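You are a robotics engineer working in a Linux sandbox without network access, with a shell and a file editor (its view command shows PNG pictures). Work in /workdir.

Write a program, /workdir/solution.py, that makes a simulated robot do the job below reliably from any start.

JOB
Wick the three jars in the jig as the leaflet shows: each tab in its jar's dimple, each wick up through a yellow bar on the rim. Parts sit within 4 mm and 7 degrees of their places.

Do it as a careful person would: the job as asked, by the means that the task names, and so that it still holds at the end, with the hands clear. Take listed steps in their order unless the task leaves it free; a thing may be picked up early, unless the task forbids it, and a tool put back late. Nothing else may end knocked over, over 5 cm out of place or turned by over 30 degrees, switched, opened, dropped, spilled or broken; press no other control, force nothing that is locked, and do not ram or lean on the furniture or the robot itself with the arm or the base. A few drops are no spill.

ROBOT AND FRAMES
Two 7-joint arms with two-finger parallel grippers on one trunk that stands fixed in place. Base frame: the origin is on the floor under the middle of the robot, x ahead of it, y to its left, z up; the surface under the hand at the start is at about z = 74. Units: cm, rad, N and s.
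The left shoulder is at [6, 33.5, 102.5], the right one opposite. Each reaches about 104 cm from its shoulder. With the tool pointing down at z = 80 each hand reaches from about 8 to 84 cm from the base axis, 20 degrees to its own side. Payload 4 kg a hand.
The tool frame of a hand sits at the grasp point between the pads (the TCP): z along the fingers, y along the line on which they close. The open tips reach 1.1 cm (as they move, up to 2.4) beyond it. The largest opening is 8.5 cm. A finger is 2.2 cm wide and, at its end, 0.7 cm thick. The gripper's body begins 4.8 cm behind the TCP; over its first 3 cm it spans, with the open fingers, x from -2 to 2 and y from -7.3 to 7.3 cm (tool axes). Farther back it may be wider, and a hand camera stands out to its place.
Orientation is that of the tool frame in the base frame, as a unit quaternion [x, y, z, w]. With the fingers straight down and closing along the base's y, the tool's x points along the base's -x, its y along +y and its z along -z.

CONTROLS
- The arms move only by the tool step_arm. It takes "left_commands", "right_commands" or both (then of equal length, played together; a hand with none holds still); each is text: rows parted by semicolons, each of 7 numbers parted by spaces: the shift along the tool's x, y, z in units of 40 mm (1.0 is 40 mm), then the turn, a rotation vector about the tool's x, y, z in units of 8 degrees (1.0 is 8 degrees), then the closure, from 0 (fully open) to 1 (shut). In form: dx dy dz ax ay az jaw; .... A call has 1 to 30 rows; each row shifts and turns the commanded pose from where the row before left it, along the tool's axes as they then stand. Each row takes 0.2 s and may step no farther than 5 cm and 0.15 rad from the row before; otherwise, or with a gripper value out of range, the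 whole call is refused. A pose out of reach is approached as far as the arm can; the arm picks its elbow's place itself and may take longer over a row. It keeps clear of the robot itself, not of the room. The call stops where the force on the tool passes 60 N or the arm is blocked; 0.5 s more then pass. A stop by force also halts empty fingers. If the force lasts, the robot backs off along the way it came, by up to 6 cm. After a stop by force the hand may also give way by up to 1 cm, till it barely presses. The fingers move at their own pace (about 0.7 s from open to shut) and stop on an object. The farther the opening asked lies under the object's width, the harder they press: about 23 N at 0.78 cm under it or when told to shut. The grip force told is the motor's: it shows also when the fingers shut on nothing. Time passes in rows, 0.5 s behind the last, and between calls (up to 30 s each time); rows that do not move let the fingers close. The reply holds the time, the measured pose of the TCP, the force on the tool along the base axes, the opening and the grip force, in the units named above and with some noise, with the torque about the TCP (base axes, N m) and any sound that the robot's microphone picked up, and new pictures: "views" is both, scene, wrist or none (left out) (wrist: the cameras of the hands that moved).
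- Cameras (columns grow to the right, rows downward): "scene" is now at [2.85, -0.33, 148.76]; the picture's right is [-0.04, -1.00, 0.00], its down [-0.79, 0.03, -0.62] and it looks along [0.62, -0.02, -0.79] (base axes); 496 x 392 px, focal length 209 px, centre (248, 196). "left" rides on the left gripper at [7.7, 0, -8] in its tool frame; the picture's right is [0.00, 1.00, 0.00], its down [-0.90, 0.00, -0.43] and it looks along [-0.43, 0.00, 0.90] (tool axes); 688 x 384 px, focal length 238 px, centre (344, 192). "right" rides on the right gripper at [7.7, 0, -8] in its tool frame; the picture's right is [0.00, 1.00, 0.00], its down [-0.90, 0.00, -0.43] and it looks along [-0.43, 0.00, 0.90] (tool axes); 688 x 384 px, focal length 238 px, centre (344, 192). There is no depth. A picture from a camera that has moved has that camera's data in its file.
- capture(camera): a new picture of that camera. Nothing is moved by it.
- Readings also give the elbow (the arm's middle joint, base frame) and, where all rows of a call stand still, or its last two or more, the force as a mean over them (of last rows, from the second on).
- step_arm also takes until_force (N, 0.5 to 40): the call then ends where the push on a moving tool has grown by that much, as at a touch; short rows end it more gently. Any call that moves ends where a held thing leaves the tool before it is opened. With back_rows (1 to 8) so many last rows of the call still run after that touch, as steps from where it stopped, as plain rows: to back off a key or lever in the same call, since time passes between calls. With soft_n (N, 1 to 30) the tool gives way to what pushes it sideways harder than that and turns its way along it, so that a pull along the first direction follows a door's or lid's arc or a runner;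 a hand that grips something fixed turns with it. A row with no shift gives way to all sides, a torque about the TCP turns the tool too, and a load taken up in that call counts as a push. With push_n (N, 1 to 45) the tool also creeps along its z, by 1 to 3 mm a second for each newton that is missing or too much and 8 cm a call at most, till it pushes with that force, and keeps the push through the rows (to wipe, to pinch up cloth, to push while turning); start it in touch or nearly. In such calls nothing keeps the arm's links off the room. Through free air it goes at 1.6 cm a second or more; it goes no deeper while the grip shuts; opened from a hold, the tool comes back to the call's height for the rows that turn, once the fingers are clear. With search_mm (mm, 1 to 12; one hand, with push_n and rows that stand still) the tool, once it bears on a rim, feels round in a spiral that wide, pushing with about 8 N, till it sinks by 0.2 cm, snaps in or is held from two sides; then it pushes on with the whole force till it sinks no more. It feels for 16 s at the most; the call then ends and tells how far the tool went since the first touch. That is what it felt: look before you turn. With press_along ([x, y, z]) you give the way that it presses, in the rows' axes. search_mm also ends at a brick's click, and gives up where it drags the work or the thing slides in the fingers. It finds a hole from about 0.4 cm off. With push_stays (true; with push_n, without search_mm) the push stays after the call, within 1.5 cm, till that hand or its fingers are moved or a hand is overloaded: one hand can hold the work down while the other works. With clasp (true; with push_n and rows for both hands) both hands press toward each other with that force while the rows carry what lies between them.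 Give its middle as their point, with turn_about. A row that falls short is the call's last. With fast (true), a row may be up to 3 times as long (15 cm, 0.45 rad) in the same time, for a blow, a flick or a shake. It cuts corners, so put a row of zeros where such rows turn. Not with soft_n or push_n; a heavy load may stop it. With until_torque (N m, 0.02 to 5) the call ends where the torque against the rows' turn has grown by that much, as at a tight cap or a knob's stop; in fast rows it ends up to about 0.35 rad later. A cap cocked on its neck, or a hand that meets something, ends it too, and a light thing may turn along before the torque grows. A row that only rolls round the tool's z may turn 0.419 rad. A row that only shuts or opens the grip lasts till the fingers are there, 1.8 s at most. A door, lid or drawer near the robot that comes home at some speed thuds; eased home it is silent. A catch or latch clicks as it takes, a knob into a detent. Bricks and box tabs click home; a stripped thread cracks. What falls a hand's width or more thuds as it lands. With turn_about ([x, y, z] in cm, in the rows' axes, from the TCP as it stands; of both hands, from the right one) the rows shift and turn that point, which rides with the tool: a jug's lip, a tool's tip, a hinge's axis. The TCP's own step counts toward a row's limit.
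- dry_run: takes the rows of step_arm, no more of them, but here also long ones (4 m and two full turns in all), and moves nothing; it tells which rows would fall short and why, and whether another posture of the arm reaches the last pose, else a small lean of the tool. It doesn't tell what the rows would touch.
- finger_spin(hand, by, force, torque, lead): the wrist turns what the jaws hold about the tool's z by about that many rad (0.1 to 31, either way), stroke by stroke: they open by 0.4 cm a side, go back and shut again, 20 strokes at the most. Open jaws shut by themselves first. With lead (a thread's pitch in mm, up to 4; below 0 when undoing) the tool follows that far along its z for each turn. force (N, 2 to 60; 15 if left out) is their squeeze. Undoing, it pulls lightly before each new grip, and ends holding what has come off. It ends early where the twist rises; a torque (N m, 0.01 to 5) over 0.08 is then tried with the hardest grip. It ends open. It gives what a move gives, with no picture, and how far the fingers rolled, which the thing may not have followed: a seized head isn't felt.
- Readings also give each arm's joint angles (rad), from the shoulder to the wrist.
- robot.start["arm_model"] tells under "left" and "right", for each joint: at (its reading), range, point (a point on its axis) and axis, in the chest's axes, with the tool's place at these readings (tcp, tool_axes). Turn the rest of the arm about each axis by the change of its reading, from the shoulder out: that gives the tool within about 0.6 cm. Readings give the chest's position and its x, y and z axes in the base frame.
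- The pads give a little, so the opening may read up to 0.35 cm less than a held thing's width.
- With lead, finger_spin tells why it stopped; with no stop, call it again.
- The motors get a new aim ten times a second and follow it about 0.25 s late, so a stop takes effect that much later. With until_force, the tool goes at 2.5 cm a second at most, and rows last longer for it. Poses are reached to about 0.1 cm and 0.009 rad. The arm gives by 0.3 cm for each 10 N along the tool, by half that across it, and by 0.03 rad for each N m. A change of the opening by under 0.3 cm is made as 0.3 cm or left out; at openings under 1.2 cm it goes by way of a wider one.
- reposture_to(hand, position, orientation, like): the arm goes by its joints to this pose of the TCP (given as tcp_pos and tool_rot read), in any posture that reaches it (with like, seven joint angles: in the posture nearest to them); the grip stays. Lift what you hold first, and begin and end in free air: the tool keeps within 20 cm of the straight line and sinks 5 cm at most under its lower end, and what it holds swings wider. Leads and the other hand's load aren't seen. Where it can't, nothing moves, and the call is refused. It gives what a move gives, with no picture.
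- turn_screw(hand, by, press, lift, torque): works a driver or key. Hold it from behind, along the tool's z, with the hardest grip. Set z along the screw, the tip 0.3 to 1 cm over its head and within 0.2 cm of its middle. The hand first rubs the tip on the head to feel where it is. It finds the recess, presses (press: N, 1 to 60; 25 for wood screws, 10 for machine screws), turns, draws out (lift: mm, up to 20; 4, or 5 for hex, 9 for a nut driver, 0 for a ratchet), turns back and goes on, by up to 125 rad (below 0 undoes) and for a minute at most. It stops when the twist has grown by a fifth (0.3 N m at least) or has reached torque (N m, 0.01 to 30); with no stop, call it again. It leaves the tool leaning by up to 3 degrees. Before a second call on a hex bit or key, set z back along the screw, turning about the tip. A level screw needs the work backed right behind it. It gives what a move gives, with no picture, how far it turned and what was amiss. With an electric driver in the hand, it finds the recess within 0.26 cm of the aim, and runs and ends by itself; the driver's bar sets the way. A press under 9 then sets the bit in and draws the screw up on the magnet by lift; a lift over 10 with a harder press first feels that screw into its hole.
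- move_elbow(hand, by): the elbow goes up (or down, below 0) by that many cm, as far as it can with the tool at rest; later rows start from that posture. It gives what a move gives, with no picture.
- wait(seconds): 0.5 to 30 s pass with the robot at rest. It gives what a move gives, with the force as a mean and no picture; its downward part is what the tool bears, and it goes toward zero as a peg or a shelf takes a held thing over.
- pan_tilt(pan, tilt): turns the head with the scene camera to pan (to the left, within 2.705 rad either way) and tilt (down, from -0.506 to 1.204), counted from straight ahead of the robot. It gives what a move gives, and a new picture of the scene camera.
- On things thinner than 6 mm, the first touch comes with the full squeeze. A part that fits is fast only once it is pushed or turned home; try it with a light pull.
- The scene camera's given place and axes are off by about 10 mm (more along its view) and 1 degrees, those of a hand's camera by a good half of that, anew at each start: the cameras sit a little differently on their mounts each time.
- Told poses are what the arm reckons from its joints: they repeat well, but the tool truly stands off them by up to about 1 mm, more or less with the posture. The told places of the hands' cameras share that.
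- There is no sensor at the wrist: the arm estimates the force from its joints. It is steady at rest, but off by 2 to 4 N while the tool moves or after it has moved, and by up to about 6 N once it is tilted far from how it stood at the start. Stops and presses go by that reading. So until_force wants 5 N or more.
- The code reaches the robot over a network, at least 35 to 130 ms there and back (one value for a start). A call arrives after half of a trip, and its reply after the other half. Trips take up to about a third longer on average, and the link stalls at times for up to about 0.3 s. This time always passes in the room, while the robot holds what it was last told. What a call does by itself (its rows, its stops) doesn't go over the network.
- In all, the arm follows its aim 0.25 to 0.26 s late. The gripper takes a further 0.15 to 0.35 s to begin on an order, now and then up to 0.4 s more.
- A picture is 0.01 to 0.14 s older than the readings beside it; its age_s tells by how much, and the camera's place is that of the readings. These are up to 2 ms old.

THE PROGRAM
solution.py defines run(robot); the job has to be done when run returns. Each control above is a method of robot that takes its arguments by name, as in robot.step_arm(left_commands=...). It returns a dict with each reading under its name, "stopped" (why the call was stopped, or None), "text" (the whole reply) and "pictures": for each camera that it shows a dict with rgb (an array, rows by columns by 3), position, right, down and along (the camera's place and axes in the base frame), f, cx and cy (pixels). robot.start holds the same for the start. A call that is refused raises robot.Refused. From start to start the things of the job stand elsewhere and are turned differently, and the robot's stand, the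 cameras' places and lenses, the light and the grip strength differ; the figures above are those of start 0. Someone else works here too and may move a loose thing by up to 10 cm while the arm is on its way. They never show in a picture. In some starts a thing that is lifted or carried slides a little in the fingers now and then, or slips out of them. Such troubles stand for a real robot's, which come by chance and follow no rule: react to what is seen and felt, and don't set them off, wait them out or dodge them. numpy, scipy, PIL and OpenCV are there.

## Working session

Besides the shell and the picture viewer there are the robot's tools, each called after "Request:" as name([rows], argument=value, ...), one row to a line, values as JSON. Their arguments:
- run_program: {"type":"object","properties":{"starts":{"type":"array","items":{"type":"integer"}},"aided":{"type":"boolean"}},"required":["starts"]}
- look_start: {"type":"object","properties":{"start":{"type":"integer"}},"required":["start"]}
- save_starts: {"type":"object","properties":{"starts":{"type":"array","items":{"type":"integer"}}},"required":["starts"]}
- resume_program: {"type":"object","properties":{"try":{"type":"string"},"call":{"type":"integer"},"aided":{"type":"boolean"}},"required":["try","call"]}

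Start 0 reads:
time: 0.0
left_tcp_pos: [52.08, 15.49, 98.84]
left_tool_rot: [0.0, 1.0, 0.0, 0.0]
left_ft_force: [0.0, 0.0, 0.0]
left_torque: [0.0, 0.0, 0.0]
left_finger_gap: 8.51
left_grasp_force: 0.0
left_joint angles: [0.023, 0.546, -0.562, 1.396, 0.293, 1.281, 2.539]
left_elbow: [27.59, 33.19, 138.61]
right_tcp_pos: [40.89, -21.03, 108.96]
right_tool_rot: [-0.001, 1.0, 0.0, 0.001]
right_ft_force: [0.0, 0.0, 0.0]
right_torque: [0.0, 0.0, 0.0]
right_finger_gap: 8.51
right_grasp_force: 0.0
right_joint angles: [-0.592, 0.358, -1.281, 1.545, 0.346, 1.492, 2.443]
right_elbow: [17.19, -41.69, 142.1]
chest position: [-0.02, -0.01, 102.48]
chest axes: [[1.0, 0.0004, 0.0], [-0.0004, 1.0, 0.0], [0.0, 0.0, 1.0]]
head pan, tilt: [-0.04, 0.906]
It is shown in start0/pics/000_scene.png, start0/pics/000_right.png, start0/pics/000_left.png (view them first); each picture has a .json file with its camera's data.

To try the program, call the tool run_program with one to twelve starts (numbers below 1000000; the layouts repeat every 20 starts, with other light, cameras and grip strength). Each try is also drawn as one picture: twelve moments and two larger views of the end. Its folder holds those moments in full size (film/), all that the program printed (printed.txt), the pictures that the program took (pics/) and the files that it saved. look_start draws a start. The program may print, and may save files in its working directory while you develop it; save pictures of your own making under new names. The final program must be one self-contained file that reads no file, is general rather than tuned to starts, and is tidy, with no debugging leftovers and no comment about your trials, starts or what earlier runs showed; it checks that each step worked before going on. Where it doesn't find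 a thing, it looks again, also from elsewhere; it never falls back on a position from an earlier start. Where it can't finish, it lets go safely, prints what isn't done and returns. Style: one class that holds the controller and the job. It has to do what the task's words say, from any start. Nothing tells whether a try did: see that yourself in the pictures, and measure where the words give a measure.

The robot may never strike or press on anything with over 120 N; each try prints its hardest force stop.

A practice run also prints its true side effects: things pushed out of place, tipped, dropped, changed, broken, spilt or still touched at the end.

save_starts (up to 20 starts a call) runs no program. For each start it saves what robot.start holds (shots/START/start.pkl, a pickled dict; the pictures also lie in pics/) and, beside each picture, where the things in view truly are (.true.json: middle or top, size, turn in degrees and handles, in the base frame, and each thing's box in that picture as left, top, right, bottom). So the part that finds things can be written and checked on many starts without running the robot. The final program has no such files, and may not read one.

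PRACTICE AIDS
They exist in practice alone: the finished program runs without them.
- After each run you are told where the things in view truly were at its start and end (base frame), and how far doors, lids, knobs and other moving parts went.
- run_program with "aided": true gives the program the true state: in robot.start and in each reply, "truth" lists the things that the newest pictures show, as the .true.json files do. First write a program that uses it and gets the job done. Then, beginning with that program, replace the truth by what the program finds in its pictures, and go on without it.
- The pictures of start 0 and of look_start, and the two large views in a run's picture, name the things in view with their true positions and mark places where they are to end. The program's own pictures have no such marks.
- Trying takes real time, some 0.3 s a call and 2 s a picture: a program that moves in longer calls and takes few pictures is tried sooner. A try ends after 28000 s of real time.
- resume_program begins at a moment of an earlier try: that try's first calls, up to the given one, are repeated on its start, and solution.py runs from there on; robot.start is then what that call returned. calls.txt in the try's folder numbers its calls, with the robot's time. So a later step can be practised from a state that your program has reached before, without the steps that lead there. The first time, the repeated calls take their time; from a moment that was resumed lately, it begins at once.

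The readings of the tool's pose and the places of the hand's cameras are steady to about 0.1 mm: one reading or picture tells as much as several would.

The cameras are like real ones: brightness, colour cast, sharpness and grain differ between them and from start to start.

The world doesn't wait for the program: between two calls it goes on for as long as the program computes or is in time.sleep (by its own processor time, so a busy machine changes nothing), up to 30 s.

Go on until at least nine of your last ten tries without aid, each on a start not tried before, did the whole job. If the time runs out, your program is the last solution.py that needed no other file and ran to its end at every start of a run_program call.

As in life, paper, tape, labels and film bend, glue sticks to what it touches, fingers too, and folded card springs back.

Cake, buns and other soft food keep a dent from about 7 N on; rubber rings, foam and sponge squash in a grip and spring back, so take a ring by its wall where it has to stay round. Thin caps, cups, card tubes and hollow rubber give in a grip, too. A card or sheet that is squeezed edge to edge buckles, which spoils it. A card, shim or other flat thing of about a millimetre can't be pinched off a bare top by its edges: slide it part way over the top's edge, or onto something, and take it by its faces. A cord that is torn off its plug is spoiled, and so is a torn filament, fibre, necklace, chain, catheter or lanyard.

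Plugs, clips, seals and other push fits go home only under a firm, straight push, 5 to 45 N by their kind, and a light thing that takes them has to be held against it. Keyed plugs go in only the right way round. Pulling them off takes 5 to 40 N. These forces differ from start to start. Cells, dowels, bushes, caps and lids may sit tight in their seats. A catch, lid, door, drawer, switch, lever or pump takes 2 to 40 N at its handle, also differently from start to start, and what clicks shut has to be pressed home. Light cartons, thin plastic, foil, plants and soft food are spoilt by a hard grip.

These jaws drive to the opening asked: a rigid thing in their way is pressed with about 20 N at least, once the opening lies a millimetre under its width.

```bash
cd /workdir; ls -laR . | head -50; cat start0/pics/*.json
```

```text
.:
total 16
drwxr-xr-x  4 agent agent 4096 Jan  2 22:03 .
drwxr-xr-x 22 root  root  4096 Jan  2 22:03 ..
drwxr-xr-x  2 agent agent 4096 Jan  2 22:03 pics
drwxr-xr-x  3 agent agent 4096 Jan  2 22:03 start0

./pics:
total 8
drwxr-xr-x 2 agent agent 4096 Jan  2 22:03 .
drwxr-xr-x 4 agent agent 4096 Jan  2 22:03 ..

./start0:
total 12
drwxr-xr-x 3 agent agent 4096 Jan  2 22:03 .
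drwxr-xr-x 4 agent agent 4096 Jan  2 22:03 ..
drwxr-xr-x 2 agent agent 4096 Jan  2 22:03 pics

./start0/pics:
total 1044
drwxr-xr-x 2 agent agent   4096 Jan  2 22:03 .
drwxr-xr-x 3 agent agent   4096 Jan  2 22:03 ..
-rw-r--r-- 1 agent agent    195 Jan  1  1970 000_left.json
-rw-r--r-- 1 agent agent 337417 Jan  1  1970 000_left.png
-rw-r--r-- 1 agent agent    193 Jan  1  1970 000_right.json
-rw-r--r-- 1 agent agent 365598 Jan  1  1970 000_right.png
-rw-r--r-- 1 agent agent    196 Jan  1  1970 000_scene.json
-rw-r--r-- 1 agent agent 336787 Jan  1  1970 000_scene.png
{"position": [44.47, 15.53, 106.73], "right": [0.0012, 1.0, -0.0002], "down": [0.9034, -0.0009, 0.4288], "along": [0.4288, -0.0007, -0.9034], "f": 238.2, "cx": 344.0, "cy": 192.0, "age_s": 0.022}{"position": [33.21, -21.11, 116.91], "right": [-0.0009, 1.0, 0.001], "down": [0.9022, 0.0004, 0.4313], "along": [0.4313, 0.0013, -0.9022], "f": 238.2, "cx": 344.0, "cy": 192.0, "age_s": 0.023}{"position": [2.85, -0.33, 148.76], "right": [-0.0392, -0.9992, 0.0], "down": [-0.7859, 0.0308, -0.6176], "along": [0.6172, -0.0242, -0.7865], "f": 208.6, "cx": 248.0, "cy": 196.0, "age_s": 0.024}
```

View /workdir/start0/pics/000_scene.png

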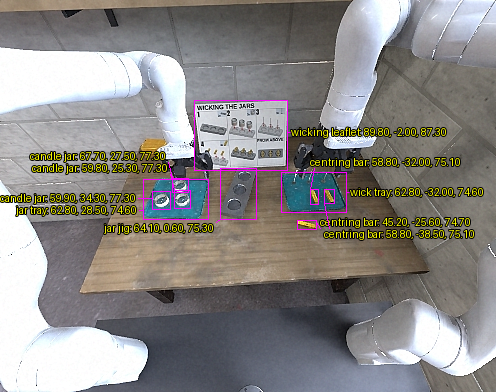

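View /workdir/start0/pics/000_right.png

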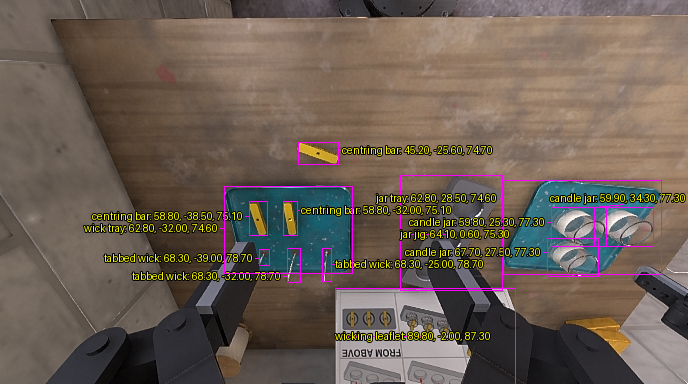

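View /workdir/start0/pics/000_left.png

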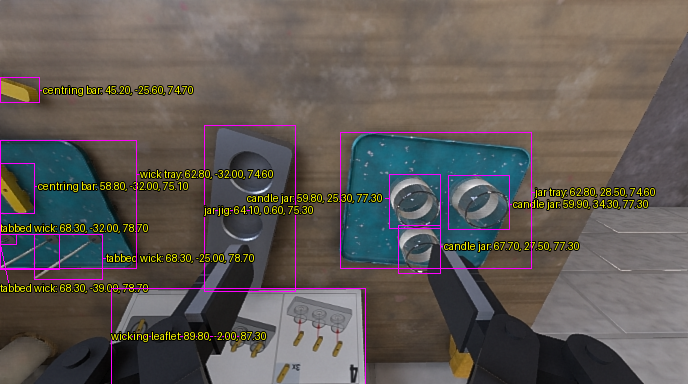

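Request:
save_starts(starts=[0,1,2,3,4,5,6,7,8,9,10,11,12,13,14,15,16,17,18,19])

```text
shots/0: start.pkl, pics/000_scene.true.json, pics/000_right.true.json, pics/000_left.true.json
shots/1: start.pkl, pics/000_scene.true.json, pics/000_right.true.json, pics/000_left.true.json
shots/2: start.pkl, pics/000_scene.true.json, pics/000_right.true.json, pics/000_left.true.json
shots/3: start.pkl, pics/000_scene.true.json, pics/000_right.true.json, pics/000_left.true.json
shots/4: start.pkl, pics/000_scene.true.json, pics/000_right.true.json, pics/000_left.true.json
shots/5: start.pkl, pics/000_scene.true.json, pics/000_right.true.json, pics/000_left.true.json
shots/6: start.pkl, pics/000_scene.true.json, pics/000_right.true.json, pics/000_left.true.json
shots/7: start.pkl, pics/000_scene.true.json, pics/000_right.true.json, pics/000_left.true.json
shots/8: start.pkl, pics/000_scene.true.json, pics/000_right.true.json, pics/000_left.true.json
shots/9: start.pkl, pics/000_scene.true.json, pics/000_right.true.json, pics/000_left.true.json
shots/10: start.pkl, pics/000_scene.true.json, pics/000_right.true.json, pics/000_left.true.json
shots/11: start.pkl, pics/000_scene.true.json, pics/000_right.true.json, pics/000_left.true.json
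shots/12: start.pkl, pics/000_scene.true.json, pics/000_right.true.json, pics/000_left.true.json
shots/13: start.pkl, pics/000_scene.true.json, pics/000_right.true.json, pics/000_left.true.json
shots/14: start.pkl, pics/000_scene.true.json, pics/000_right.true.json, pics/000_left.true.json
shots/15: start.pkl, pics/000_scene.true.json, pics/000_right.true.json, pics/000_left.true.json
shots/16: start.pkl, pics/000_scene.true.json, pics/000_right.true.json, pics/000_left.true.json
shots/17: start.pkl, pics/000_scene.true.json, pics/000_right.true.json, pics/000_left.true.json
shots/18: start.pkl, pics/000_scene.true.json, pics/000_right.true.json, pics/000_left.true.json
shots/19: start.pkl, pics/000_scene.true.json, pics/000_right.true.json, pics/000_left.true.json
```

Request:
look_start(start=1)

```text
time: 0.0
left_tcp_pos: [54.31, 2.12, 105.88]
left_tool_rot: [-0.001, 1.0, 0.0, 0.0]
left_ft_force: [0.0, 0.0, 0.0]
left_torque: [0.0, 0.0, 0.0]
left_finger_gap: 8.51
left_grasp_force: 0.1
left_joint angles: [0.344, 0.723, -0.574, 0.853, 0.368, 1.644, 2.374]
left_elbow: [32.21, 24.3, 134.3]
right_tcp_pos: [47.84, -40.77, 101.7]
right_tool_rot: [0.0, 1.0, 0.0, 0.0]
right_ft_force: [0.0, 0.0, 0.0]
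right_torque: [0.0, 0.0, 0.0]
right_finger_gap: 8.51
right_grasp_force: 0.0
right_joint angles: [0.654, 0.567, 1.363, 1.614, -0.562, 1.422, -2.377]
right_elbow: [25.0, -19.7, 137.6]
chest position: [-0.01, -0.0, 102.46]
chest axes: [[1.0, 0.0004, 0.0], [-0.0004, 1.0, 0.0], [0.0, 0.0, 1.0]]
head pan, tilt: [-0.056, 0.92]
pictures: runs/002_start1/pics/000_scene.png, runs/002_start1/pics/000_right.png, runs/002_start1/pics/000_left.png
```

```bash
cd /workdir; ls -R shots/0 runs; cat shots/0/pics/000_scene.true.json; echo; cat shots/0/pics/000_right.true.json; python3 -c "
import pickle
d=pickle.load(open('shots/0/start.pkl','rb'))
for k,v in d.items():
    if k=='pictures':
        for c,p in v.items(): print(c,{kk:(vv.shape if hasattr(vv,'shape') and kk=='rgb' else vv) for kk,vv in p.items()})
    else: print(k,repr(v))
"; nproc; free -g; python3 -c "import cv2,scipy,numpy;print(cv2.__version__,scipy.__version__,numpy.__version__)"; pip list 2>/dev/null
```

```text
runs:
002_start1

runs/002_start1:
pics

runs/002_start1/pics:
000_left.json
000_left.png
000_right.json
000_right.png
000_scene.json
000_scene.png

shots/0:
pics
start.pkl

shots/0/pics:
000_left.json
000_left.png
000_left.true.json
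000_right.json
000_right.png
000_right.true.json
000_scene.json
000_scene.png
000_scene.true.json
{"time_s": 0.0, "things": [{"name": "jar jig", "centre": [64.1, 0.6, 75.3], "size": [27.0, 9.5, 2.6], "yaw": 162.0, "tilt": 0, "foot_top_z": [74.0, 76.6], "box": [220, 168, 256, 219]}, {"name": "candle jar", "centre": [59.8, 25.3, 77.3], "size": [5.6, 5.6, 5.8], "yaw": 175.0, "tilt": 0, "foot_top_z": [74.4, 80.2], "box": [174, 190, 190, 208]}, {"name": "tabbed wick", "centre": [68.3, -25.0, 78.7], "size": [2.0, 2.0, 8.6], "yaw": -90.0, "tilt": 0, "foot_top_z": [74.4, 83.0]}, {"name": "centring bar", "centre": [45.2, -25.6, 74.7], "size": [7.4, 1.6, 1.5], "yaw": -111.0, "tilt": 0, "foot_top_z": [74.0, 75.5], "box": [297, 220, 316, 229]}, {"name": "candle jar", "centre": [59.9, 34.3, 77.3], "size": [5.6, 5.6, 5.8], "yaw": -96.0, "tilt": 0, "foot_top_z": [74.4, 80.2], "box": [152, 191, 170, 209]}, {"name": "tabbed wick", "centre": [68.3, -32.0, 78.7], "size": [2.0, 2.0, 8.6], "yaw": -90.0, "tilt": 0, "foot_top_z": [74.4, 83.0]}, {"name": "centring bar", "centre": [58.8, -32.0, 75.1], "size": [7.4, 1.6, 1.5], "yaw": 3.0, "tilt": 0, "foot_top_z": [74.4, 75.9], "box": [310, 189, 318, 204]}, {"name": "candle jar", "centre": [67.7, 27.5, 77.3], "size": [5.6, 5.6, 5.8], "yaw": -96.0, "tilt": 0, "foot_top_z": [74.4, 80.2], "box": [172, 178, 188, 192]}, {"name": "tabbed wick", "centre": [68.3, -39.0, 78.7], "size": [2.0, 2.0, 8.6], "yaw": -90.0, "tilt": 0, "foot_top_z": [74.4, 83.0]}, {"name": "centring bar", "centre": [58.8, -38.5, 75.1], "size": [7.4, 1.6, 1.5], "yaw": 7.0, "tilt": 0, "foot_top_z": [74.4, 75.9], "box": [324, 189, 334, 203]}, {"name": "jar tray", "centre": [62.8, 28.5, 74.6], "size": [25.0, 22.0, 1.3], "yaw": -96.0, "tilt": 0, "foot_top_z": [74.0, 75.3], "box": [143,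 179, 208, 219]}, {"name": "wick tray", "centre": [62.8, -32.0, 74.6], "size": [25.0, 22.0, 1.3], "yaw": -90.0, "tilt": 0, "foot_top_z": [74.0, 75.3], "box": [281, 172, 346, 212]}, {"name": "wicking leaflet", "centre": [89.8, -2.0, 87.3], "size": [42.0, 19.3, 26.5], "yaw": -90.0, "tilt": 0, "foot_top_z": [74.0, 100.5], "box": [194, 100, 287, 170]}]}
{"time_s": 0.0, "things": [{"name": "jar jig", "centre": [64.1, 0.6, 75.3], "size": [27.0, 9.5, 2.6], "yaw": 162.0, "tilt": 0, "foot_top_z": [74.0, 76.6], "box": [400, 175, 502, 290]}, {"name": "candle jar", "centre": [59.8, 25.3, 77.3], "size": [5.6, 5.6, 5.8], "yaw": 175.0, "tilt": 0, "foot_top_z": [74.4, 80.2], "box": [551, 207, 606, 246]}, {"name": "tabbed wick", "centre": [68.3, -25.0, 78.7], "size": [2.0, 2.0, 8.6], "yaw": -90.0, "tilt": 0, "foot_top_z": [74.4, 83.0], "box": [322, 248, 331, 281]}, {"name": "centring bar", "centre": [45.2, -25.6, 74.7], "size": [7.4, 1.6, 1.5], "yaw": -111.0, "tilt": 0, "foot_top_z": [74.0, 75.5], "box": [298, 142, 338, 164]}, {"name": "candle jar", "centre": [59.9, 34.3, 77.3], "size": [5.6, 5.6, 5.8], "yaw": -96.0, "tilt": 0, "foot_top_z": [74.4, 80.2], "box": [594, 207, 653, 246]}, {"name": "tabbed wick", "centre": [68.3, -32.0, 78.7], "size": [2.0, 2.0, 8.6], "yaw": -90.0, "tilt": 0, "foot_top_z": [74.4, 83.0], "box": [287, 248, 300, 282]}, {"name": "centring bar", "centre": [58.8, -32.0, 75.1], "size": [7.4, 1.6, 1.5], "yaw": 3.0, "tilt": 0, "foot_top_z": [74.4, 75.9], "box": [283, 201, 297, 235]}, {"name": "candle jar", "centre": [67.7, 27.5, 77.3], "size": [5.6, 5.6, 5.8], "yaw": -96.0, "tilt": 0, "foot_top_z": [74.4, 80.2], "box": [547, 238, 598, 276]}, {"name": "tabbed wick", "centre": [68.3, -39.0, 78.7], "size": [2.0, 2.0, 8.6], "yaw": -90.0, "tilt": 0, "foot_top_z": [74.4, 83.0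], "box": [259, 249, 269, 265]}, {"name": "centring bar", "centre": [58.8, -38.5, 75.1], "size": [7.4, 1.6, 1.5], "yaw": 7.0, "tilt": 0, "foot_top_z": [74.4, 75.9], "box": [249, 201, 267, 235]}, {"name": "jar tray", "centre": [62.8, 28.5, 74.6], "size": [25.0, 22.0, 1.3], "yaw": -96.0, "tilt": 0, "foot_top_z": [74.0, 75.3], "box": [503, 180, 661, 274]}, {"name": "wick tray", "centre": [62.8, -32.0, 74.6], "size": [25.0, 22.0, 1.3], "yaw": -90.0, "tilt": 0, "foot_top_z": [74.0, 75.3], "box": [224, 186, 352, 273]}, {"name": "wicking leaflet", "centre": [89.8, -2.0, 87.3], "size": [42.0, 19.3, 26.5], "yaw": -90.0, "tilt": 0, "foot_top_z": [74.0, 100.5], "box": [335, 288, 515, 384]}]}stopped None
text 'time: 0.0\nleft_tcp_pos: [52.08, 15.49, 98.84]\nleft_tool_rot: [0.0, 1.0, 0.0, 0.0]\nleft_ft_force: [0.0, 0.0, 0.0]\nleft_torque: [0.0, 0.0, 0.0]\nleft_finger_gap: 8.51\nleft_grasp_force: 0.0\nleft_joint angles: [0.023, 0.546, -0.562, 1.396, 0.293, 1.281, 2.539]\nleft_elbow: [27.59, 33.19, 138.61]\nright_tcp_pos: [40.89, -21.03, 108.96]\nright_tool_rot: [-0.001, 1.0, 0.0, 0.001]\nright_ft_force: [0.0, 0.0, 0.0]\nright_torque: [0.0, 0.0, 0.0]\nright_finger_gap: 8.51\nright_grasp_force: 0.0\nright_joint angles: [-0.592, 0.358, -1.281, 1.545, 0.346, 1.492, 2.443]\nright_elbow: [17.19, -41.69, 142.1]\nchest position: [-0.02, -0.01, 102.48]\nchest axes: [[1.0, 0.0004, 0.0], [-0.0004, 1.0, 0.0], [0.0, 0.0, 1.0]]\nhead pan, tilt: [-0.04, 0.906]'
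time 0.0
left_tcp_pos [52.08, 15.49, 98.84]
left_tool_rot [0.0, 1.0, 0.0, 0.0]
left_ft_force [0.0, 0.0, 0.0]
left_torque [0.0, 0.0, 0.0]
left_finger_gap 8.51
left_grasp_force 0.0
left_joint angles [0.023, 0.546, -0.562, 1.396, 0.293, 1.281, 2.539]
left_elbow [27.59, 33.19, 138.61]
right_tcp_pos [40.89, -21.03, 108.96]
right_tool_rot [-0.001, 1.0, 0.0, 0.001]
right_ft_force [0.0, 0.0, 0.0]
right_torque [0.0, 0.0, 0.0]
right_finger_gap 8.51
right_grasp_force 0.0
right_joint angles [-0.592, 0.358, -1.281, 1.545, 0.346, 1.492, 2.443]
right_elbow [17.19, -41.69, 142.1]
chest position [-0.02, -0.01, 102.48]
chest axes [[1.0, 0.0004, 0.0], [-0.0004, 1.0, 0.0], [0.0, 0.0, 1.0]]
head pan, tilt [-0.04, 0.906]
scene {'position': array([  2.85,  -0.33, 148.76]), 'right': array([-0.0392, -0.9992,  0.    ]), 'down': array([-0.7859,  0.0308, -0.6176]), 'along': array([ 0.6172, -0.0242, -0.7865]), 'f': 208.6, 'cx': 248.0, 'cy': 196.0, 'age_s': 0.024, 'rgb': (392, 496, 3)}
right {'position': array([ 33.21, -21.11, 116.91]), 'right': array([-9.e-04,  1.e+00,  1.e-03]), 'down': array([9.022e-01, 4.000e-04, 4.313e-01]), 'along': array([ 0.4313,  0.0013, -0.9022]), 'f': 238.2, 'cx': 344.0, 'cy': 192.0, 'age_s': 0.023, 'rgb': (384, 688, 3)}
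left {'position': array([ 44.47,  15.53, 106.73]), 'right': array([ 1.2e-03,  1.0e+00, -2.0e-04]), 'down': array([ 9.034e-01, -9.000e-04,  4.288e-01]), 'along': array([ 4.288e-01, -7.000e-04, -9.034e-01]), 'f': 238.2, 'cx': 344.0, 'cy': 192.0, 'age_s': 0.022, 'rgb': (384, 688, 3)}
arm_model {'left': {'at': [0.02269, 0.54716, -0.56287, 1.39679, 0.29304, 1.28125, 2.53928], 'range': [[-3.05433, 3.05433], [-2.19911, 2.19911], [-3.05433, 3.05433], [0.03491, 2.53073], [-3.05433, 3.05433], [-2.04204, 2.04204], [-3.05433, 3.05433]], 'point': [[6.0, 33.0, -12.84], [6.01, 33.54, 0.0], [16.97, 33.93, 17.97], [27.61, 33.15, 36.11], [43.76, 21.28, 30.34], [52.11, 15.51, 27.31], [52.09, 15.49, 10.57]], 'axis': [[0.0, 0.0, -1.0], [0.0226, 0.9997, 0.0], [0.5201, -0.0118, 0.854], [0.4747, 0.8352, -0.2776], [0.7893, -0.5436, -0.2855], [0.567, 0.8237, -0.0008], [-0.0005, -0.0006, -1.0]], 'slides': [False, False, False, False, False, False, False], 'tcp': [52.08, 15.48, -3.64], 'tool_axes': [[-1.0, 0.0005, 0.0005], [0.0005, 1.0, -0.0006], [-0.0005, -0.0006, -1.0]]}, 'right': {'at': [-0.59149, 0.35867, -1.28125, 1.54549, 0.34488, 1.49226, 2.44398], 'range': [[-3.05433, 3.05433], [-2.19911, 2.19911], [-3.05433, 3.05433], [0.03491, 2.53073], [-3.05433, 3.05433], [-2.04204, 2.04204], [-3.05433, 3.05433]], 'point': [[6.0, -33.0, -12.84], [5.7, -33.45, 0.0], [11.47, -38.09, 19.7], [17.23, -41.74, 39.61], [32.77, -27.9, 38.23], [40.84, -21.09, 37.42], [40.87, -21.07, 20.68]], 'axis': [[0.0, 0.0, 1.0], [0.5576, 0.8301, 0.0], [-0.2913, 0.1957, -0.9364], [-0.5858, 0.7374, 0.3364], [-0.7634, -0.6414, 0.0765], [-0.6433, 0.7656, -0.0008], [-0.002, -0.0007, 1.0]], 'slides': [False, False, False, False, False, False, False], 'tcp': [40.9, -21.06, 6.47], 'tool_axes': [[-1.0, -0.0011, -0.002], [-0.0011, 1.0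, 0.0007], [0.002, 0.0007, -1.0]]}}
2
               total        used        free      shared  buff/cache   available
Mem:               3           0           3           0           0           3
Swap:              0           0           0
4.12.0 1.16.1 2.3.5
```

View /workdir/runs/002_start1/pics/000_scene.png

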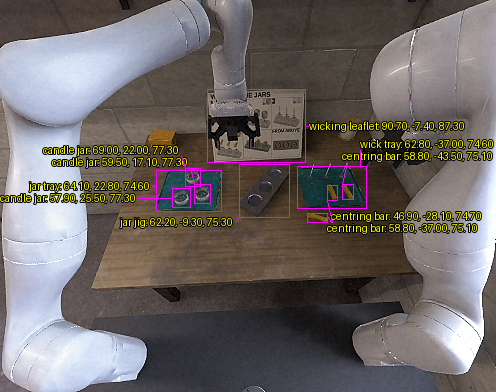

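```bash
cd /workdir; cat > tab.py <<'E'
import json,pickle,glob
for s in range(20):
    th={}
    for c in ['scene','left','right']:
        for t in json.load(open(f'shots/{s}/pics/000_{c}.true.json'))['things']:
            th[(t['name'],tuple(t['centre']))]=t
    d=pickle.load(open(f'shots/{s}/start.pkl','rb'))
    print('---',s,d['left_tcp_pos'],d['right_tcp_pos'],d['head pan, tilt'], d['pictures']['scene']['position'],d['pictures']['scene']['f'],d['pictures']['left']['f'])
    for n in sorted(set(k[0] for k in th)):
        ts=[t for k,t in th.items() if k[0]==n]
        print('  ',n,ts[0]['size'],[(t['centre'],t['yaw']) + ((t['tilt'],) if t['tilt'] else ()) for t in ts])
E
python3 tab.py
python3 - <<'E'
from PIL import Image
W=Image.new('RGB',(496*4,392*3))
for k in range(2):
    W=Image.new('RGB',(496*4,392*3))
    for i in range(10):
        W.paste(Image.open(f'/workdir/shots/{k*10+i}/pics/000_scene.png'),((i%4)*496,(i//4)*392))
    W.save(f'/workdir/pics/scenes{k}.png')
E
```

```text
--- 0 [52.08, 15.49, 98.84] [40.89, -21.03, 108.96] [-0.04, 0.906] [  2.85  -0.33 148.76] 208.6 238.2
   candle jar [5.6, 5.6, 5.8] [([59.8, 25.3, 77.3], 175.0), ([59.9, 34.3, 77.3], -96.0), ([67.7, 27.5, 77.3], -96.0)]
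   centring bar [7.4, 1.6, 1.5] [([45.2, -25.6, 74.7], -111.0), ([58.8, -32.0, 75.1], 3.0), ([58.8, -38.5, 75.1], 7.0)]
   jar jig [27.0, 9.5, 2.6] [([64.1, 0.6, 75.3], 162.0)]
   jar tray [25.0, 22.0, 1.3] [([62.8, 28.5, 74.6], -96.0)]
   tabbed wick [2.0, 2.0, 8.6] [([68.3, -25.0, 78.7], -90.0), ([68.3, -32.0, 78.7], -90.0), ([68.3, -39.0, 78.7], -90.0)]
   wick tray [25.0, 22.0, 1.3] [([62.8, -32.0, 74.6], -90.0)]
   wicking leaflet [42.0, 19.3, 26.5] [([89.8, -2.0, 87.3], -90.0)]
--- 1 [54.31, 2.12, 105.88] [47.84, -40.77, 101.7] [-0.056, 0.92] [  2.74  -0.46 148.64] 218.5 238.2
   candle jar [5.6, 5.6, 5.8] [([59.5, 17.1, 77.3], -94.0), ([57.9, 25.5, 77.3], -50.0), ([69.0, 22.0, 77.3], -94.0)]
   centring bar [7.4, 1.6, 1.5] [([46.9, -28.1, 74.7], 67.0), ([58.8, -37.0, 75.1], 3.0), ([58.8, -43.5, 75.1], 7.0)]
   jar jig [27.0, 9.5, 2.6] [([62.2, -9.3, 75.3], -36.0)]
   jar tray [25.0, 22.0, 1.3] [([64.1, 22.8, 74.6], -94.0)]
   tabbed wick [2.0, 2.0, 8.6] [([68.3, -30.0, 78.7], -90.0), ([68.3, -37.0, 78.7], -90.0), ([68.3, -44.0, 78.7], -90.0)]
   wick tray [25.0, 22.0, 1.3] [([62.8, -37.0, 74.6], -90.0)]
   wicking leaflet [42.0, 19.3, 26.5] [([90.7, -7.4, 87.3], -89.0)]
--- 2 [53.7, 8.46, 99.23] [47.37, -26.6, 106.27] [0.023, 0.941] [  2.6    0.19 148.46] 201.7 238.2
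   candle jar [5.6, 5.6, 5.8] [([41.7, 23.9, 76.9], -15.0), ([62.6, 36.3, 77.3], 146.0), ([67.8, 27.5, 77.3], -90.0)]
   centring bar [7.4, 1.6, 1.5] [([60.0, -22.1, 75.1], 1.0), ([58.8, -32.0, 75.1], 3.0), ([47.8, -32.7, 74.7], -91.0)]
   jar jig [27.0, 9.5, 2.6] [([65.0, 0.8, 75.3], 37.0)]
   jar tray [25.0, 22.0, 1.3] [([62.8, 28.0, 74.6], -90.0)]
   tabbed wick [2.0, 2.0, 8.6] [([68.3, -25.0, 78.7], -90.0), ([68.3, -32.0, 78.7], -90.0), ([68.3, -39.0, 78.7], -90.0)]
   wick tray [25.0, 22.0, 1.3] [([62.8, -32.0, 74.6], -90.0)]
   wicking leaflet [42.0, 19.3, 26.5] [([90.2, -2.1, 87.3], -89.0)]
--- 3 [50.93, 18.85, 103.6] [47.4, -26.63, 103.19] [0.005, 1.014] [2.0700e+00 4.0000e-02 1.4788e+02] 237.9 238.2
   candle jar [5.6, 5.6, 5.8] [([58.7, 26.9, 77.3], -99.0), ([57.8, 41.8, 77.3], -159.0), ([68.7, 30.9, 77.3], -99.0)]
   centring bar [7.4, 1.6, 1.5] [([59.2, -19.7, 75.1], -9.0), ([58.8, -26.1, 75.1], -1.0), ([57.5, -33.5, 75.1], 45.0)]
   jar jig [27.0, 9.5, 2.6] [([63.7, 2.8, 75.3], -131.0)]
   jar tray [25.0, 22.0, 1.3] [([63.8, 32.2, 74.6], -99.0)]
   tabbed wick [2.0, 2.0, 8.6] [([68.7, -19.8, 78.7], -94.0), ([68.3, -26.8, 78.7], -94.0), ([67.8, -33.7, 78.7], -94.0)]
   wick tray [25.0, 22.0, 1.3] [([62.8, -26.4, 74.6], -94.0)]
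--- 4 [51.77, 16.69, 101.57] [50.09, -21.08, 101.83] [0.026, 0.866] [  3.11   0.23 149.1 ] 216.9 238.2
   candle jar [5.6, 5.6, 5.8] [([54.2, 26.6, 77.3], -86.0), ([50.4, 37.3, 77.3], 140.0), ([63.1, 32.7, 77.3], -86.0)]
   centring bar [7.4, 1.6, 1.5] [([53.8, -20.5, 75.1], -5.0), ([51.6, -26.5, 75.1], 151.0), ([53.8, -33.5, 75.1], 7.0)]
   jar jig [27.0, 9.5, 2.6] [([54.8, 11.4, 75.3], 8.0)]
   jar tray [25.0, 22.0, 1.3] [([58.0, 32.9, 74.6], -86.0)]
   tabbed wick [2.0, 2.0, 8.6] [([63.3, -20.0, 78.7], -90.0), ([63.3, -27.0, 78.7], -90.0), ([63.3, -34.0, 78.7], -90.0)]
   wick tray [25.0, 22.0, 1.3] [([57.8, -27.0, 74.6], -90.0)]
   wicking leaflet [42.0, 19.3, 26.5] [([85.5, -2.2, 87.3], -89.0)]
--- 5 [44.29, 12.42, 108.59] [45.9, -29.09, 109.03] [0.108, 0.778] [  3.58   1.   149.88] 256.7 238.2
   candle jar [5.6, 5.6, 5.8] [([52.0, 31.8, 76.9], 149.0), ([64.8, 29.8, 77.3], 77.0), ([74.1, 30.1, 77.3], -89.0)]
   centring bar [7.4, 1.6, 1.5] [([62.1, -17.5, 75.1], 153.0), ([63.8, -27.0, 75.1], 3.0), ([53.9, -27.3, 74.7], -132.0)]
   jar jig [27.0, 9.5, 2.6] [([59.0, 4.3, 75.3], -177.0)]
   tabbed wick [2.0, 2.0, 8.6] [([73.3, -20.0, 78.7], -90.0), ([73.3, -27.0, 78.7], -90.0), ([73.3, -34.0, 78.7], -90.0)]
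   wick tray [25.0, 22.0, 1.3] [([67.8, -27.0, 74.6], -90.0)]
--- 6 [52.54, 13.88, 98.94] [47.78, -25.93, 101.88] [0.045, 0.935] [  2.64   0.37 148.51] 241.7 238.2
   candle jar [5.6, 5.6, 5.8] [([53.6, 27.0, 77.3], -90.0), ([50.7, 36.4, 77.3], -109.0), ([62.8, 32.5, 77.3], -90.0)]
   centring bar [7.4, 1.6, 1.5] [([54.6, -19.1, 75.1], 5.0), ([53.8, -27.0, 75.1], 3.0), ([53.8, -33.5, 75.1], 7.0)]
   jar jig [27.0, 9.5, 2.6] [([57.8, 3.6, 75.3], 38.0)]
   jar tray [25.0, 22.0, 1.3] [([57.8, 33.0, 74.6], -90.0)]
   tabbed wick [2.0, 2.0, 8.6] [([63.3, -20.0, 78.7], -90.0), ([63.3, -27.0, 78.7], -90.0), ([63.3, -34.0, 78.7], -90.0)]
   wick tray [25.0, 22.0, 1.3] [([57.8, -27.0, 74.6], -90.0)]
   wicking leaflet [42.0, 19.3, 26.5] [([85.1, 1.6, 87.3], -95.0)]
--- 7 [42.25, 18.27, 108.79] [50.57, -19.81, 104.73] [0.19, 1.058] [  1.6    1.39 147.55] 229.4 238.2
   candle jar [5.6, 5.6, 5.8] [([59.7, 32.9, 77.3], 64.0), ([60.0, 42.4, 77.3], 63.0), ([71.4, 34.4, 77.3], -88.0)]
   centring bar [7.4, 1.6, 1.5] [([57.8, -15.8, 75.1], -132.0), ([58.8, -23.9, 75.1], -21.0), ([58.8, -28.2, 75.1], 0.0)]
   jar jig [27.0, 9.5, 2.6] [([57.3, 11.8, 75.3], -15.0)]
   tabbed wick [2.0, 2.0, 8.6] [([69.8, -15.9, 78.7], -97.0), ([69.0, -22.9, 78.7], -97.0), ([68.1, -29.8, 78.7], -97.0)]
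   wick tray [25.0, 22.0, 1.3] [([63.5, -22.2, 74.6], -97.0)]
--- 8 [48.82, 23.93, 100.58] [47.65, -26.21, 107.96] [0.072, 1.026] [  1.96   0.54 147.79] 240.6 238.2
   candle jar [5.6, 5.6, 5.8] [([57.3, 32.9, 77.3], -65.0), ([59.3, 44.2, 77.3], -18.0), ([69.9, 38.1, 77.3], -93.0)]
   centring bar [7.4, 1.6, 1.5] [([59.0, -18.6, 75.1], 43.0), ([49.1, -24.9, 74.8], -91.0, 90), ([58.8, -28.5, 75.1], 7.0)]
   jar jig [27.0, 9.5, 2.6] [([53.9, 9.5, 75.3], -156.0)]
   jar tray [25.0, 22.0, 1.3] [([64.9, 38.9, 74.6], -93.0)]
   tabbed wick [2.0, 2.0, 8.6] [([68.3, -15.0, 78.7], -90.0), ([68.3, -22.0, 78.7], -90.0), ([68.3, -29.0, 78.7], -90.0)]
   wick tray [25.0, 22.0, 1.3] [([62.8, -22.0, 74.6], -90.0)]
--- 9 [42.6, 17.29, 109.43] [49.56, -22.44, 102.37] [0.105, 0.909] [  2.78   0.88 148.72] 197.3 238.2
   candle jar [5.6, 5.6, 5.8] [([57.6, 32.5, 77.3], -31.0), ([60.8, 42.2, 77.3], -157.0), ([68.3, 31.2, 77.3], -107.0)]
   centring bar [7.4, 1.6, 1.5] [([57.6, -17.0, 75.1], 5.0), ([58.8, -22.0, 75.1], 3.0), ([47.1, -22.9, 74.7], -55.0)]
   jar jig [27.0, 9.5, 2.6] [([61.0, 0.4, 75.3], 9.0)]
   jar tray [25.0, 22.0, 1.3] [([63.7, 33.1, 74.6], -107.0)]
   tabbed wick [2.0, 2.0, 8.6] [([68.3, -15.0, 78.7], -90.0), ([68.3, -22.0, 78.7], -90.0), ([68.3, -29.0, 78.7], -90.0)]
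   wick tray [25.0, 22.0, 1.3] [([62.8, -22.0, 74.6], -90.0)]
--- 10 [49.55, 22.4, 101.71] [48.18, -25.19, 106.79] [-0.028, 0.745] [  3.81  -0.26 150.19] 236.1 238.2
   candle jar [5.6, 5.6, 5.8] [([65.0, 32.9, 77.3], 27.0), ([61.9, 41.9, 77.3], -10.0), ([73.4, 34.2, 77.3], -93.0)]
   centring bar [7.4, 1.6, 1.5] [([51.7, -18.2, 74.7], 99.0), ([63.8, -27.0, 75.1], 3.0), ([63.8, -33.5, 75.1], 7.0)]
   jar jig [27.0, 9.5, 2.6] [([67.1, 6.8, 75.3], -19.0)]
   jar tray [25.0, 22.0, 1.3] [([68.4, 34.9, 74.6], -93.0)]
   tabbed wick [2.0, 2.0, 8.6] [([73.3, -20.0, 78.7], -90.0), ([73.3, -27.0, 78.7], -90.0), ([73.3, -34.0, 78.7], -90.0)]
   wick tray [25.0, 22.0, 1.3] [([67.8, -27.0, 74.6], -90.0)]
--- 11 [49.62, 22.12, 98.9] [41.14, -20.5, 108.92] [0.002, 0.833] [3.3200e+00 2.0000e-02 1.4939e+02] 216.5 238.2
   candle jar [5.6, 5.6, 5.8] [([48.1, 33.9, 76.9], 123.0), ([59.6, 32.9, 77.3], -93.0), ([68.4, 37.6, 77.3], -93.0)]
   centring bar [7.4, 1.6, 1.5] [([58.8, -15.5, 75.1], -5.0), ([58.8, -22.0, 75.1], 3.0), ([45.1, -19.9, 74.7], -115.0)]
   jar jig [27.0, 9.5, 2.6] [([63.9, 11.8, 75.3], -162.0)]
   jar tray [25.0, 22.0, 1.3] [([63.4, 38.3, 74.6], -93.0)]
   tabbed wick [2.0, 2.0, 8.6] [([68.3, -15.0, 78.7], -90.0), ([68.3, -22.0, 78.7], -90.0), ([68.3, -29.0, 78.7], -90.0)]
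   wick tray [25.0, 22.0, 1.3] [([62.8, -22.0, 74.6], -90.0)]
   wicking leaflet [42.0, 19.3, 26.5] [([89.8, 8.0, 87.3], -90.0)]
--- 12 [52.49, 14.14, 100.26] [52.63, -34.58, 101.34] [0.003, 0.935] [2.6500e+00 2.0000e-02 1.4851e+02] 221.9 238.2
   candle jar [5.6, 5.6, 5.8] [([55.8, 28.0, 77.3], 149.0), ([60.3, 36.2, 77.3], -96.0), ([68.2, 29.3, 77.3], -96.0)]
   centring bar [7.4, 1.6, 1.5] [([58.8, -25.5, 75.1], -5.0), ([48.7, -31.5, 74.7], 65.0), ([55.9, -33.0, 75.1], 93.0)]
   jar jig [27.0, 9.5, 2.6] [([56.7, -6.0, 75.3], -32.0)]
   jar tray [25.0, 22.0, 1.3] [([63.2, 30.3, 74.6], -96.0)]
   tabbed wick [2.0, 2.0, 8.6] [([68.3, -25.0, 78.7], -90.0), ([68.3, -32.0, 78.7], -90.0), ([68.3, -39.0, 78.7], -90.0)]
   wick tray [25.0, 22.0, 1.3] [([62.8, -32.0, 74.6], -90.0)]
   wicking leaflet [42.0, 19.3, 26.5] [([89.9, 1.5, 87.3], -97.0)]
--- 13 [51.81, 16.49, 100.87] [46.83, -27.65, 101.41] [0.059, 1.047] [  1.81   0.44 147.63] 230.1 238.2
   candle jar [5.6, 5.6, 5.8] [([56.7, 33.0, 77.3], 119.0), ([60.1, 48.4, 77.3], 159.0), ([69.6, 38.1, 77.3], -93.0)]
   centring bar [7.4, 1.6, 1.5] [([45.6, -15.5, 74.7], -54.0), ([56.2, -20.0, 75.1], 2.0), ([58.5, -26.8, 75.1], 168.0)]
   jar jig [27.0, 9.5, 2.6] [([64.3, 0.6, 75.3], -164.0)]
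   jar tray [25.0, 22.0, 1.3] [([64.6, 38.9, 74.6], -93.0)]
   tabbed wick [2.0, 2.0, 8.6] [([68.3, -15.0, 78.7], -90.0), ([68.3, -22.0, 78.7], -90.0), ([68.3, -29.0, 78.7], -90.0)]
   wick tray [25.0, 22.0, 1.3] [([62.8, -22.0, 74.6], -90.0)]
   wicking leaflet [42.0, 19.3, 26.5] [([89.8, 8.0, 87.3], -90.0)]
--- 14 [53.71, 7.83, 101.88] [48.48, -24.6, 101.22] [0.016, 0.942] [2.5900e+00 1.3000e-01 1.4845e+02] 212.9 238.2
   candle jar [5.6, 5.6, 5.8] [([57.3, 26.6, 77.3], -175.0), ([60.2, 35.9, 77.3], -81.0), ([70.3, 29.3, 77.3], -95.0)]
   centring bar [7.4, 1.6, 1.5] [([59.8, -27.5, 75.1], -161.0), ([45.8, -29.9, 74.7], 73.0), ([58.8, -38.5, 75.1], 7.0)]
   jar jig [27.0, 9.5, 2.6] [([54.0, -1.1, 75.3], 25.0)]
   jar tray [25.0, 22.0, 1.3] [([65.4, 30.3, 74.6], -95.0)]
   tabbed wick [2.0, 2.0, 8.6] [([68.3, -25.0, 78.7], -90.0), ([68.3, -32.0, 78.7], -90.0), ([68.3, -39.0, 78.7], -90.0)]
   wick tray [25.0, 22.0, 1.3] [([62.8, -32.0, 74.6], -90.0)]
   wicking leaflet [42.0, 19.3, 26.5] [([90.0, -7.4, 87.3], -98.0)]
--- 15 [43.77, 14.1, 108.09] [50.24, -37.58, 99.95] [0.04, 0.949] [  2.54   0.33 148.39] 203.6 238.2
   candle jar [5.6, 5.6, 5.8] [([44.6, 27.8, 76.9], 104.0), ([54.6, 36.9, 77.3], -169.0), ([63.5, 29.3, 77.3], -87.0)]
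   centring bar [7.4, 1.6, 1.5] [([53.7, -17.9, 75.1], -163.0), ([50.2, -24.9, 75.1], -38.0), ([53.3, -33.8, 75.1], 5.0)]
   jar jig [27.0, 9.5, 2.6] [([56.5, -4.3, 75.3], -13.0)]
   jar tray [25.0, 22.0, 1.3] [([58.5, 29.6, 74.6], -87.0)]
   tabbed wick [2.0, 2.0, 8.6] [([63.2, -20.6, 78.7], -92.0), ([62.9, -27.6, 78.7], -92.0), ([62.7, -34.5, 78.7], -92.0)]
   wick tray [25.0, 22.0, 1.3] [([57.4, -27.4, 74.6], -92.0)]
--- 16 [44.36, 12.16, 106.22] [46.51, -28.12, 106.7] [-0.049, 1.007] [  2.12  -0.38 147.94] 250.9 238.2
   candle jar [5.6, 5.6, 5.8] [([41.5, 29.6, 76.9], 159.0), ([53.2, 38.0, 77.3], 94.0), ([64.3, 32.1, 77.3], -87.0)]
   centring bar [7.4, 1.6, 1.5] [([54.0, -17.1, 75.1], 15.0), ([53.8, -27.0, 75.1], 3.0), ([53.8, -33.5, 75.1], 7.0)]
   jar jig [27.0, 9.5, 2.6] [([57.0, 2.5, 75.3], -63.0)]
   jar tray [25.0, 22.0, 1.3] [([59.3, 32.4, 74.6], -87.0)]
   tabbed wick [2.0, 2.0, 8.6] [([63.3, -20.0, 78.7], -90.0), ([63.3, -27.0, 78.7], -90.0), ([63.3, -34.0, 78.7], -90.0)]
   wick tray [25.0, 22.0, 1.3] [([57.8, -27.0, 74.6], -90.0)]
--- 17 [50.4, 20.31, 103.8] [51.9, -16.16, 100.94] [0.222, 0.904] [  2.66   1.87 148.77] 224.4 238.2
   candle jar [5.6, 5.6, 5.8] [([59.6, 39.1, 77.3], -90.0), ([60.3, 50.6, 77.3], -90.0), ([68.8, 44.6, 77.3], -90.0)]
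   centring bar [7.4, 1.6, 1.5] [([48.0, -10.0, 74.8], 92.0, 90), ([58.7, -16.8, 75.1], 8.0), ([54.1, -23.4, 75.1], 83.0)]
   jar jig [27.0, 9.5, 2.6] [([63.4, 14.3, 75.3], 30.0)]
   jar tray [25.0, 22.0, 1.3] [([63.8, 45.1, 74.6], -90.0)]
   tabbed wick [2.0, 2.0, 8.6] [([67.7, -9.1, 78.7], -85.0), ([68.2, -16.0, 78.7], -85.0), ([68.8, -23.0, 78.7], -85.0)]
   wick tray [25.0, 22.0, 1.3] [([62.7, -16.5, 74.6], -85.0)]
   wicking leaflet [42.0, 19.3, 26.5] [([89.9, 16.7, 87.3], -91.0)]
--- 18 [43.95, 13.32, 108.99] [48.77, -24.09, 101.9] [0.04, 0.892] [  2.93   0.35 148.86] 229.8 238.2
   candle jar [5.6, 5.6, 5.8] [([61.4, 26.6, 77.3], -27.0), ([67.1, 37.6, 77.3], -5.0), ([73.4, 30.2, 77.3], -89.0)]
   centring bar [7.4, 1.6, 1.5] [([63.8, -20.5, 75.1], -5.0), ([63.8, -27.0, 75.1], 3.0), ([62.0, -34.4, 75.1], 40.0)]
   jar jig [27.0, 9.5, 2.6] [([61.9, 2.4, 75.3], 167.0)]
   tabbed wick [2.0, 2.0, 8.6] [([73.3, -20.0, 78.7], -90.0), ([73.3, -27.0, 78.7], -90.0), ([73.3, -34.0, 78.7], -90.0)]
   wick tray [25.0, 22.0, 1.3] [([67.8, -27.0, 74.6], -90.0)]
--- 19 [45.35, 7.34, 109.28] [47.98, -40.27, 99.36] [0.002, 0.867] [3.1000e+00 2.0000e-02 1.4907e+02] 252.9 238.2
   candle jar [5.6, 5.6, 5.8] [([58.6, 23.1, 77.3], 34.0), ([56.1, 35.9, 77.3], 94.0), ([69.5, 31.0, 77.3], -79.0)]
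   centring bar [7.4, 1.6, 1.5] [([59.0, -21.4, 75.1], -1.0), ([56.6, -31.6, 75.1], -84.0), ([56.3, -39.4, 75.1], 15.0)]
   jar jig [27.0, 9.5, 2.6] [([55.6, -9.4, 75.3], 0.0)]
   tabbed wick [2.0, 2.0, 8.6] [([68.3, -25.0, 78.7], -90.0), ([68.3, -32.0, 78.7], -90.0), ([68.3, -39.0, 78.7], -90.0)]
   wick tray [25.0, 22.0, 1.3] [([62.8, -32.0, 74.6], -90.0)]
```

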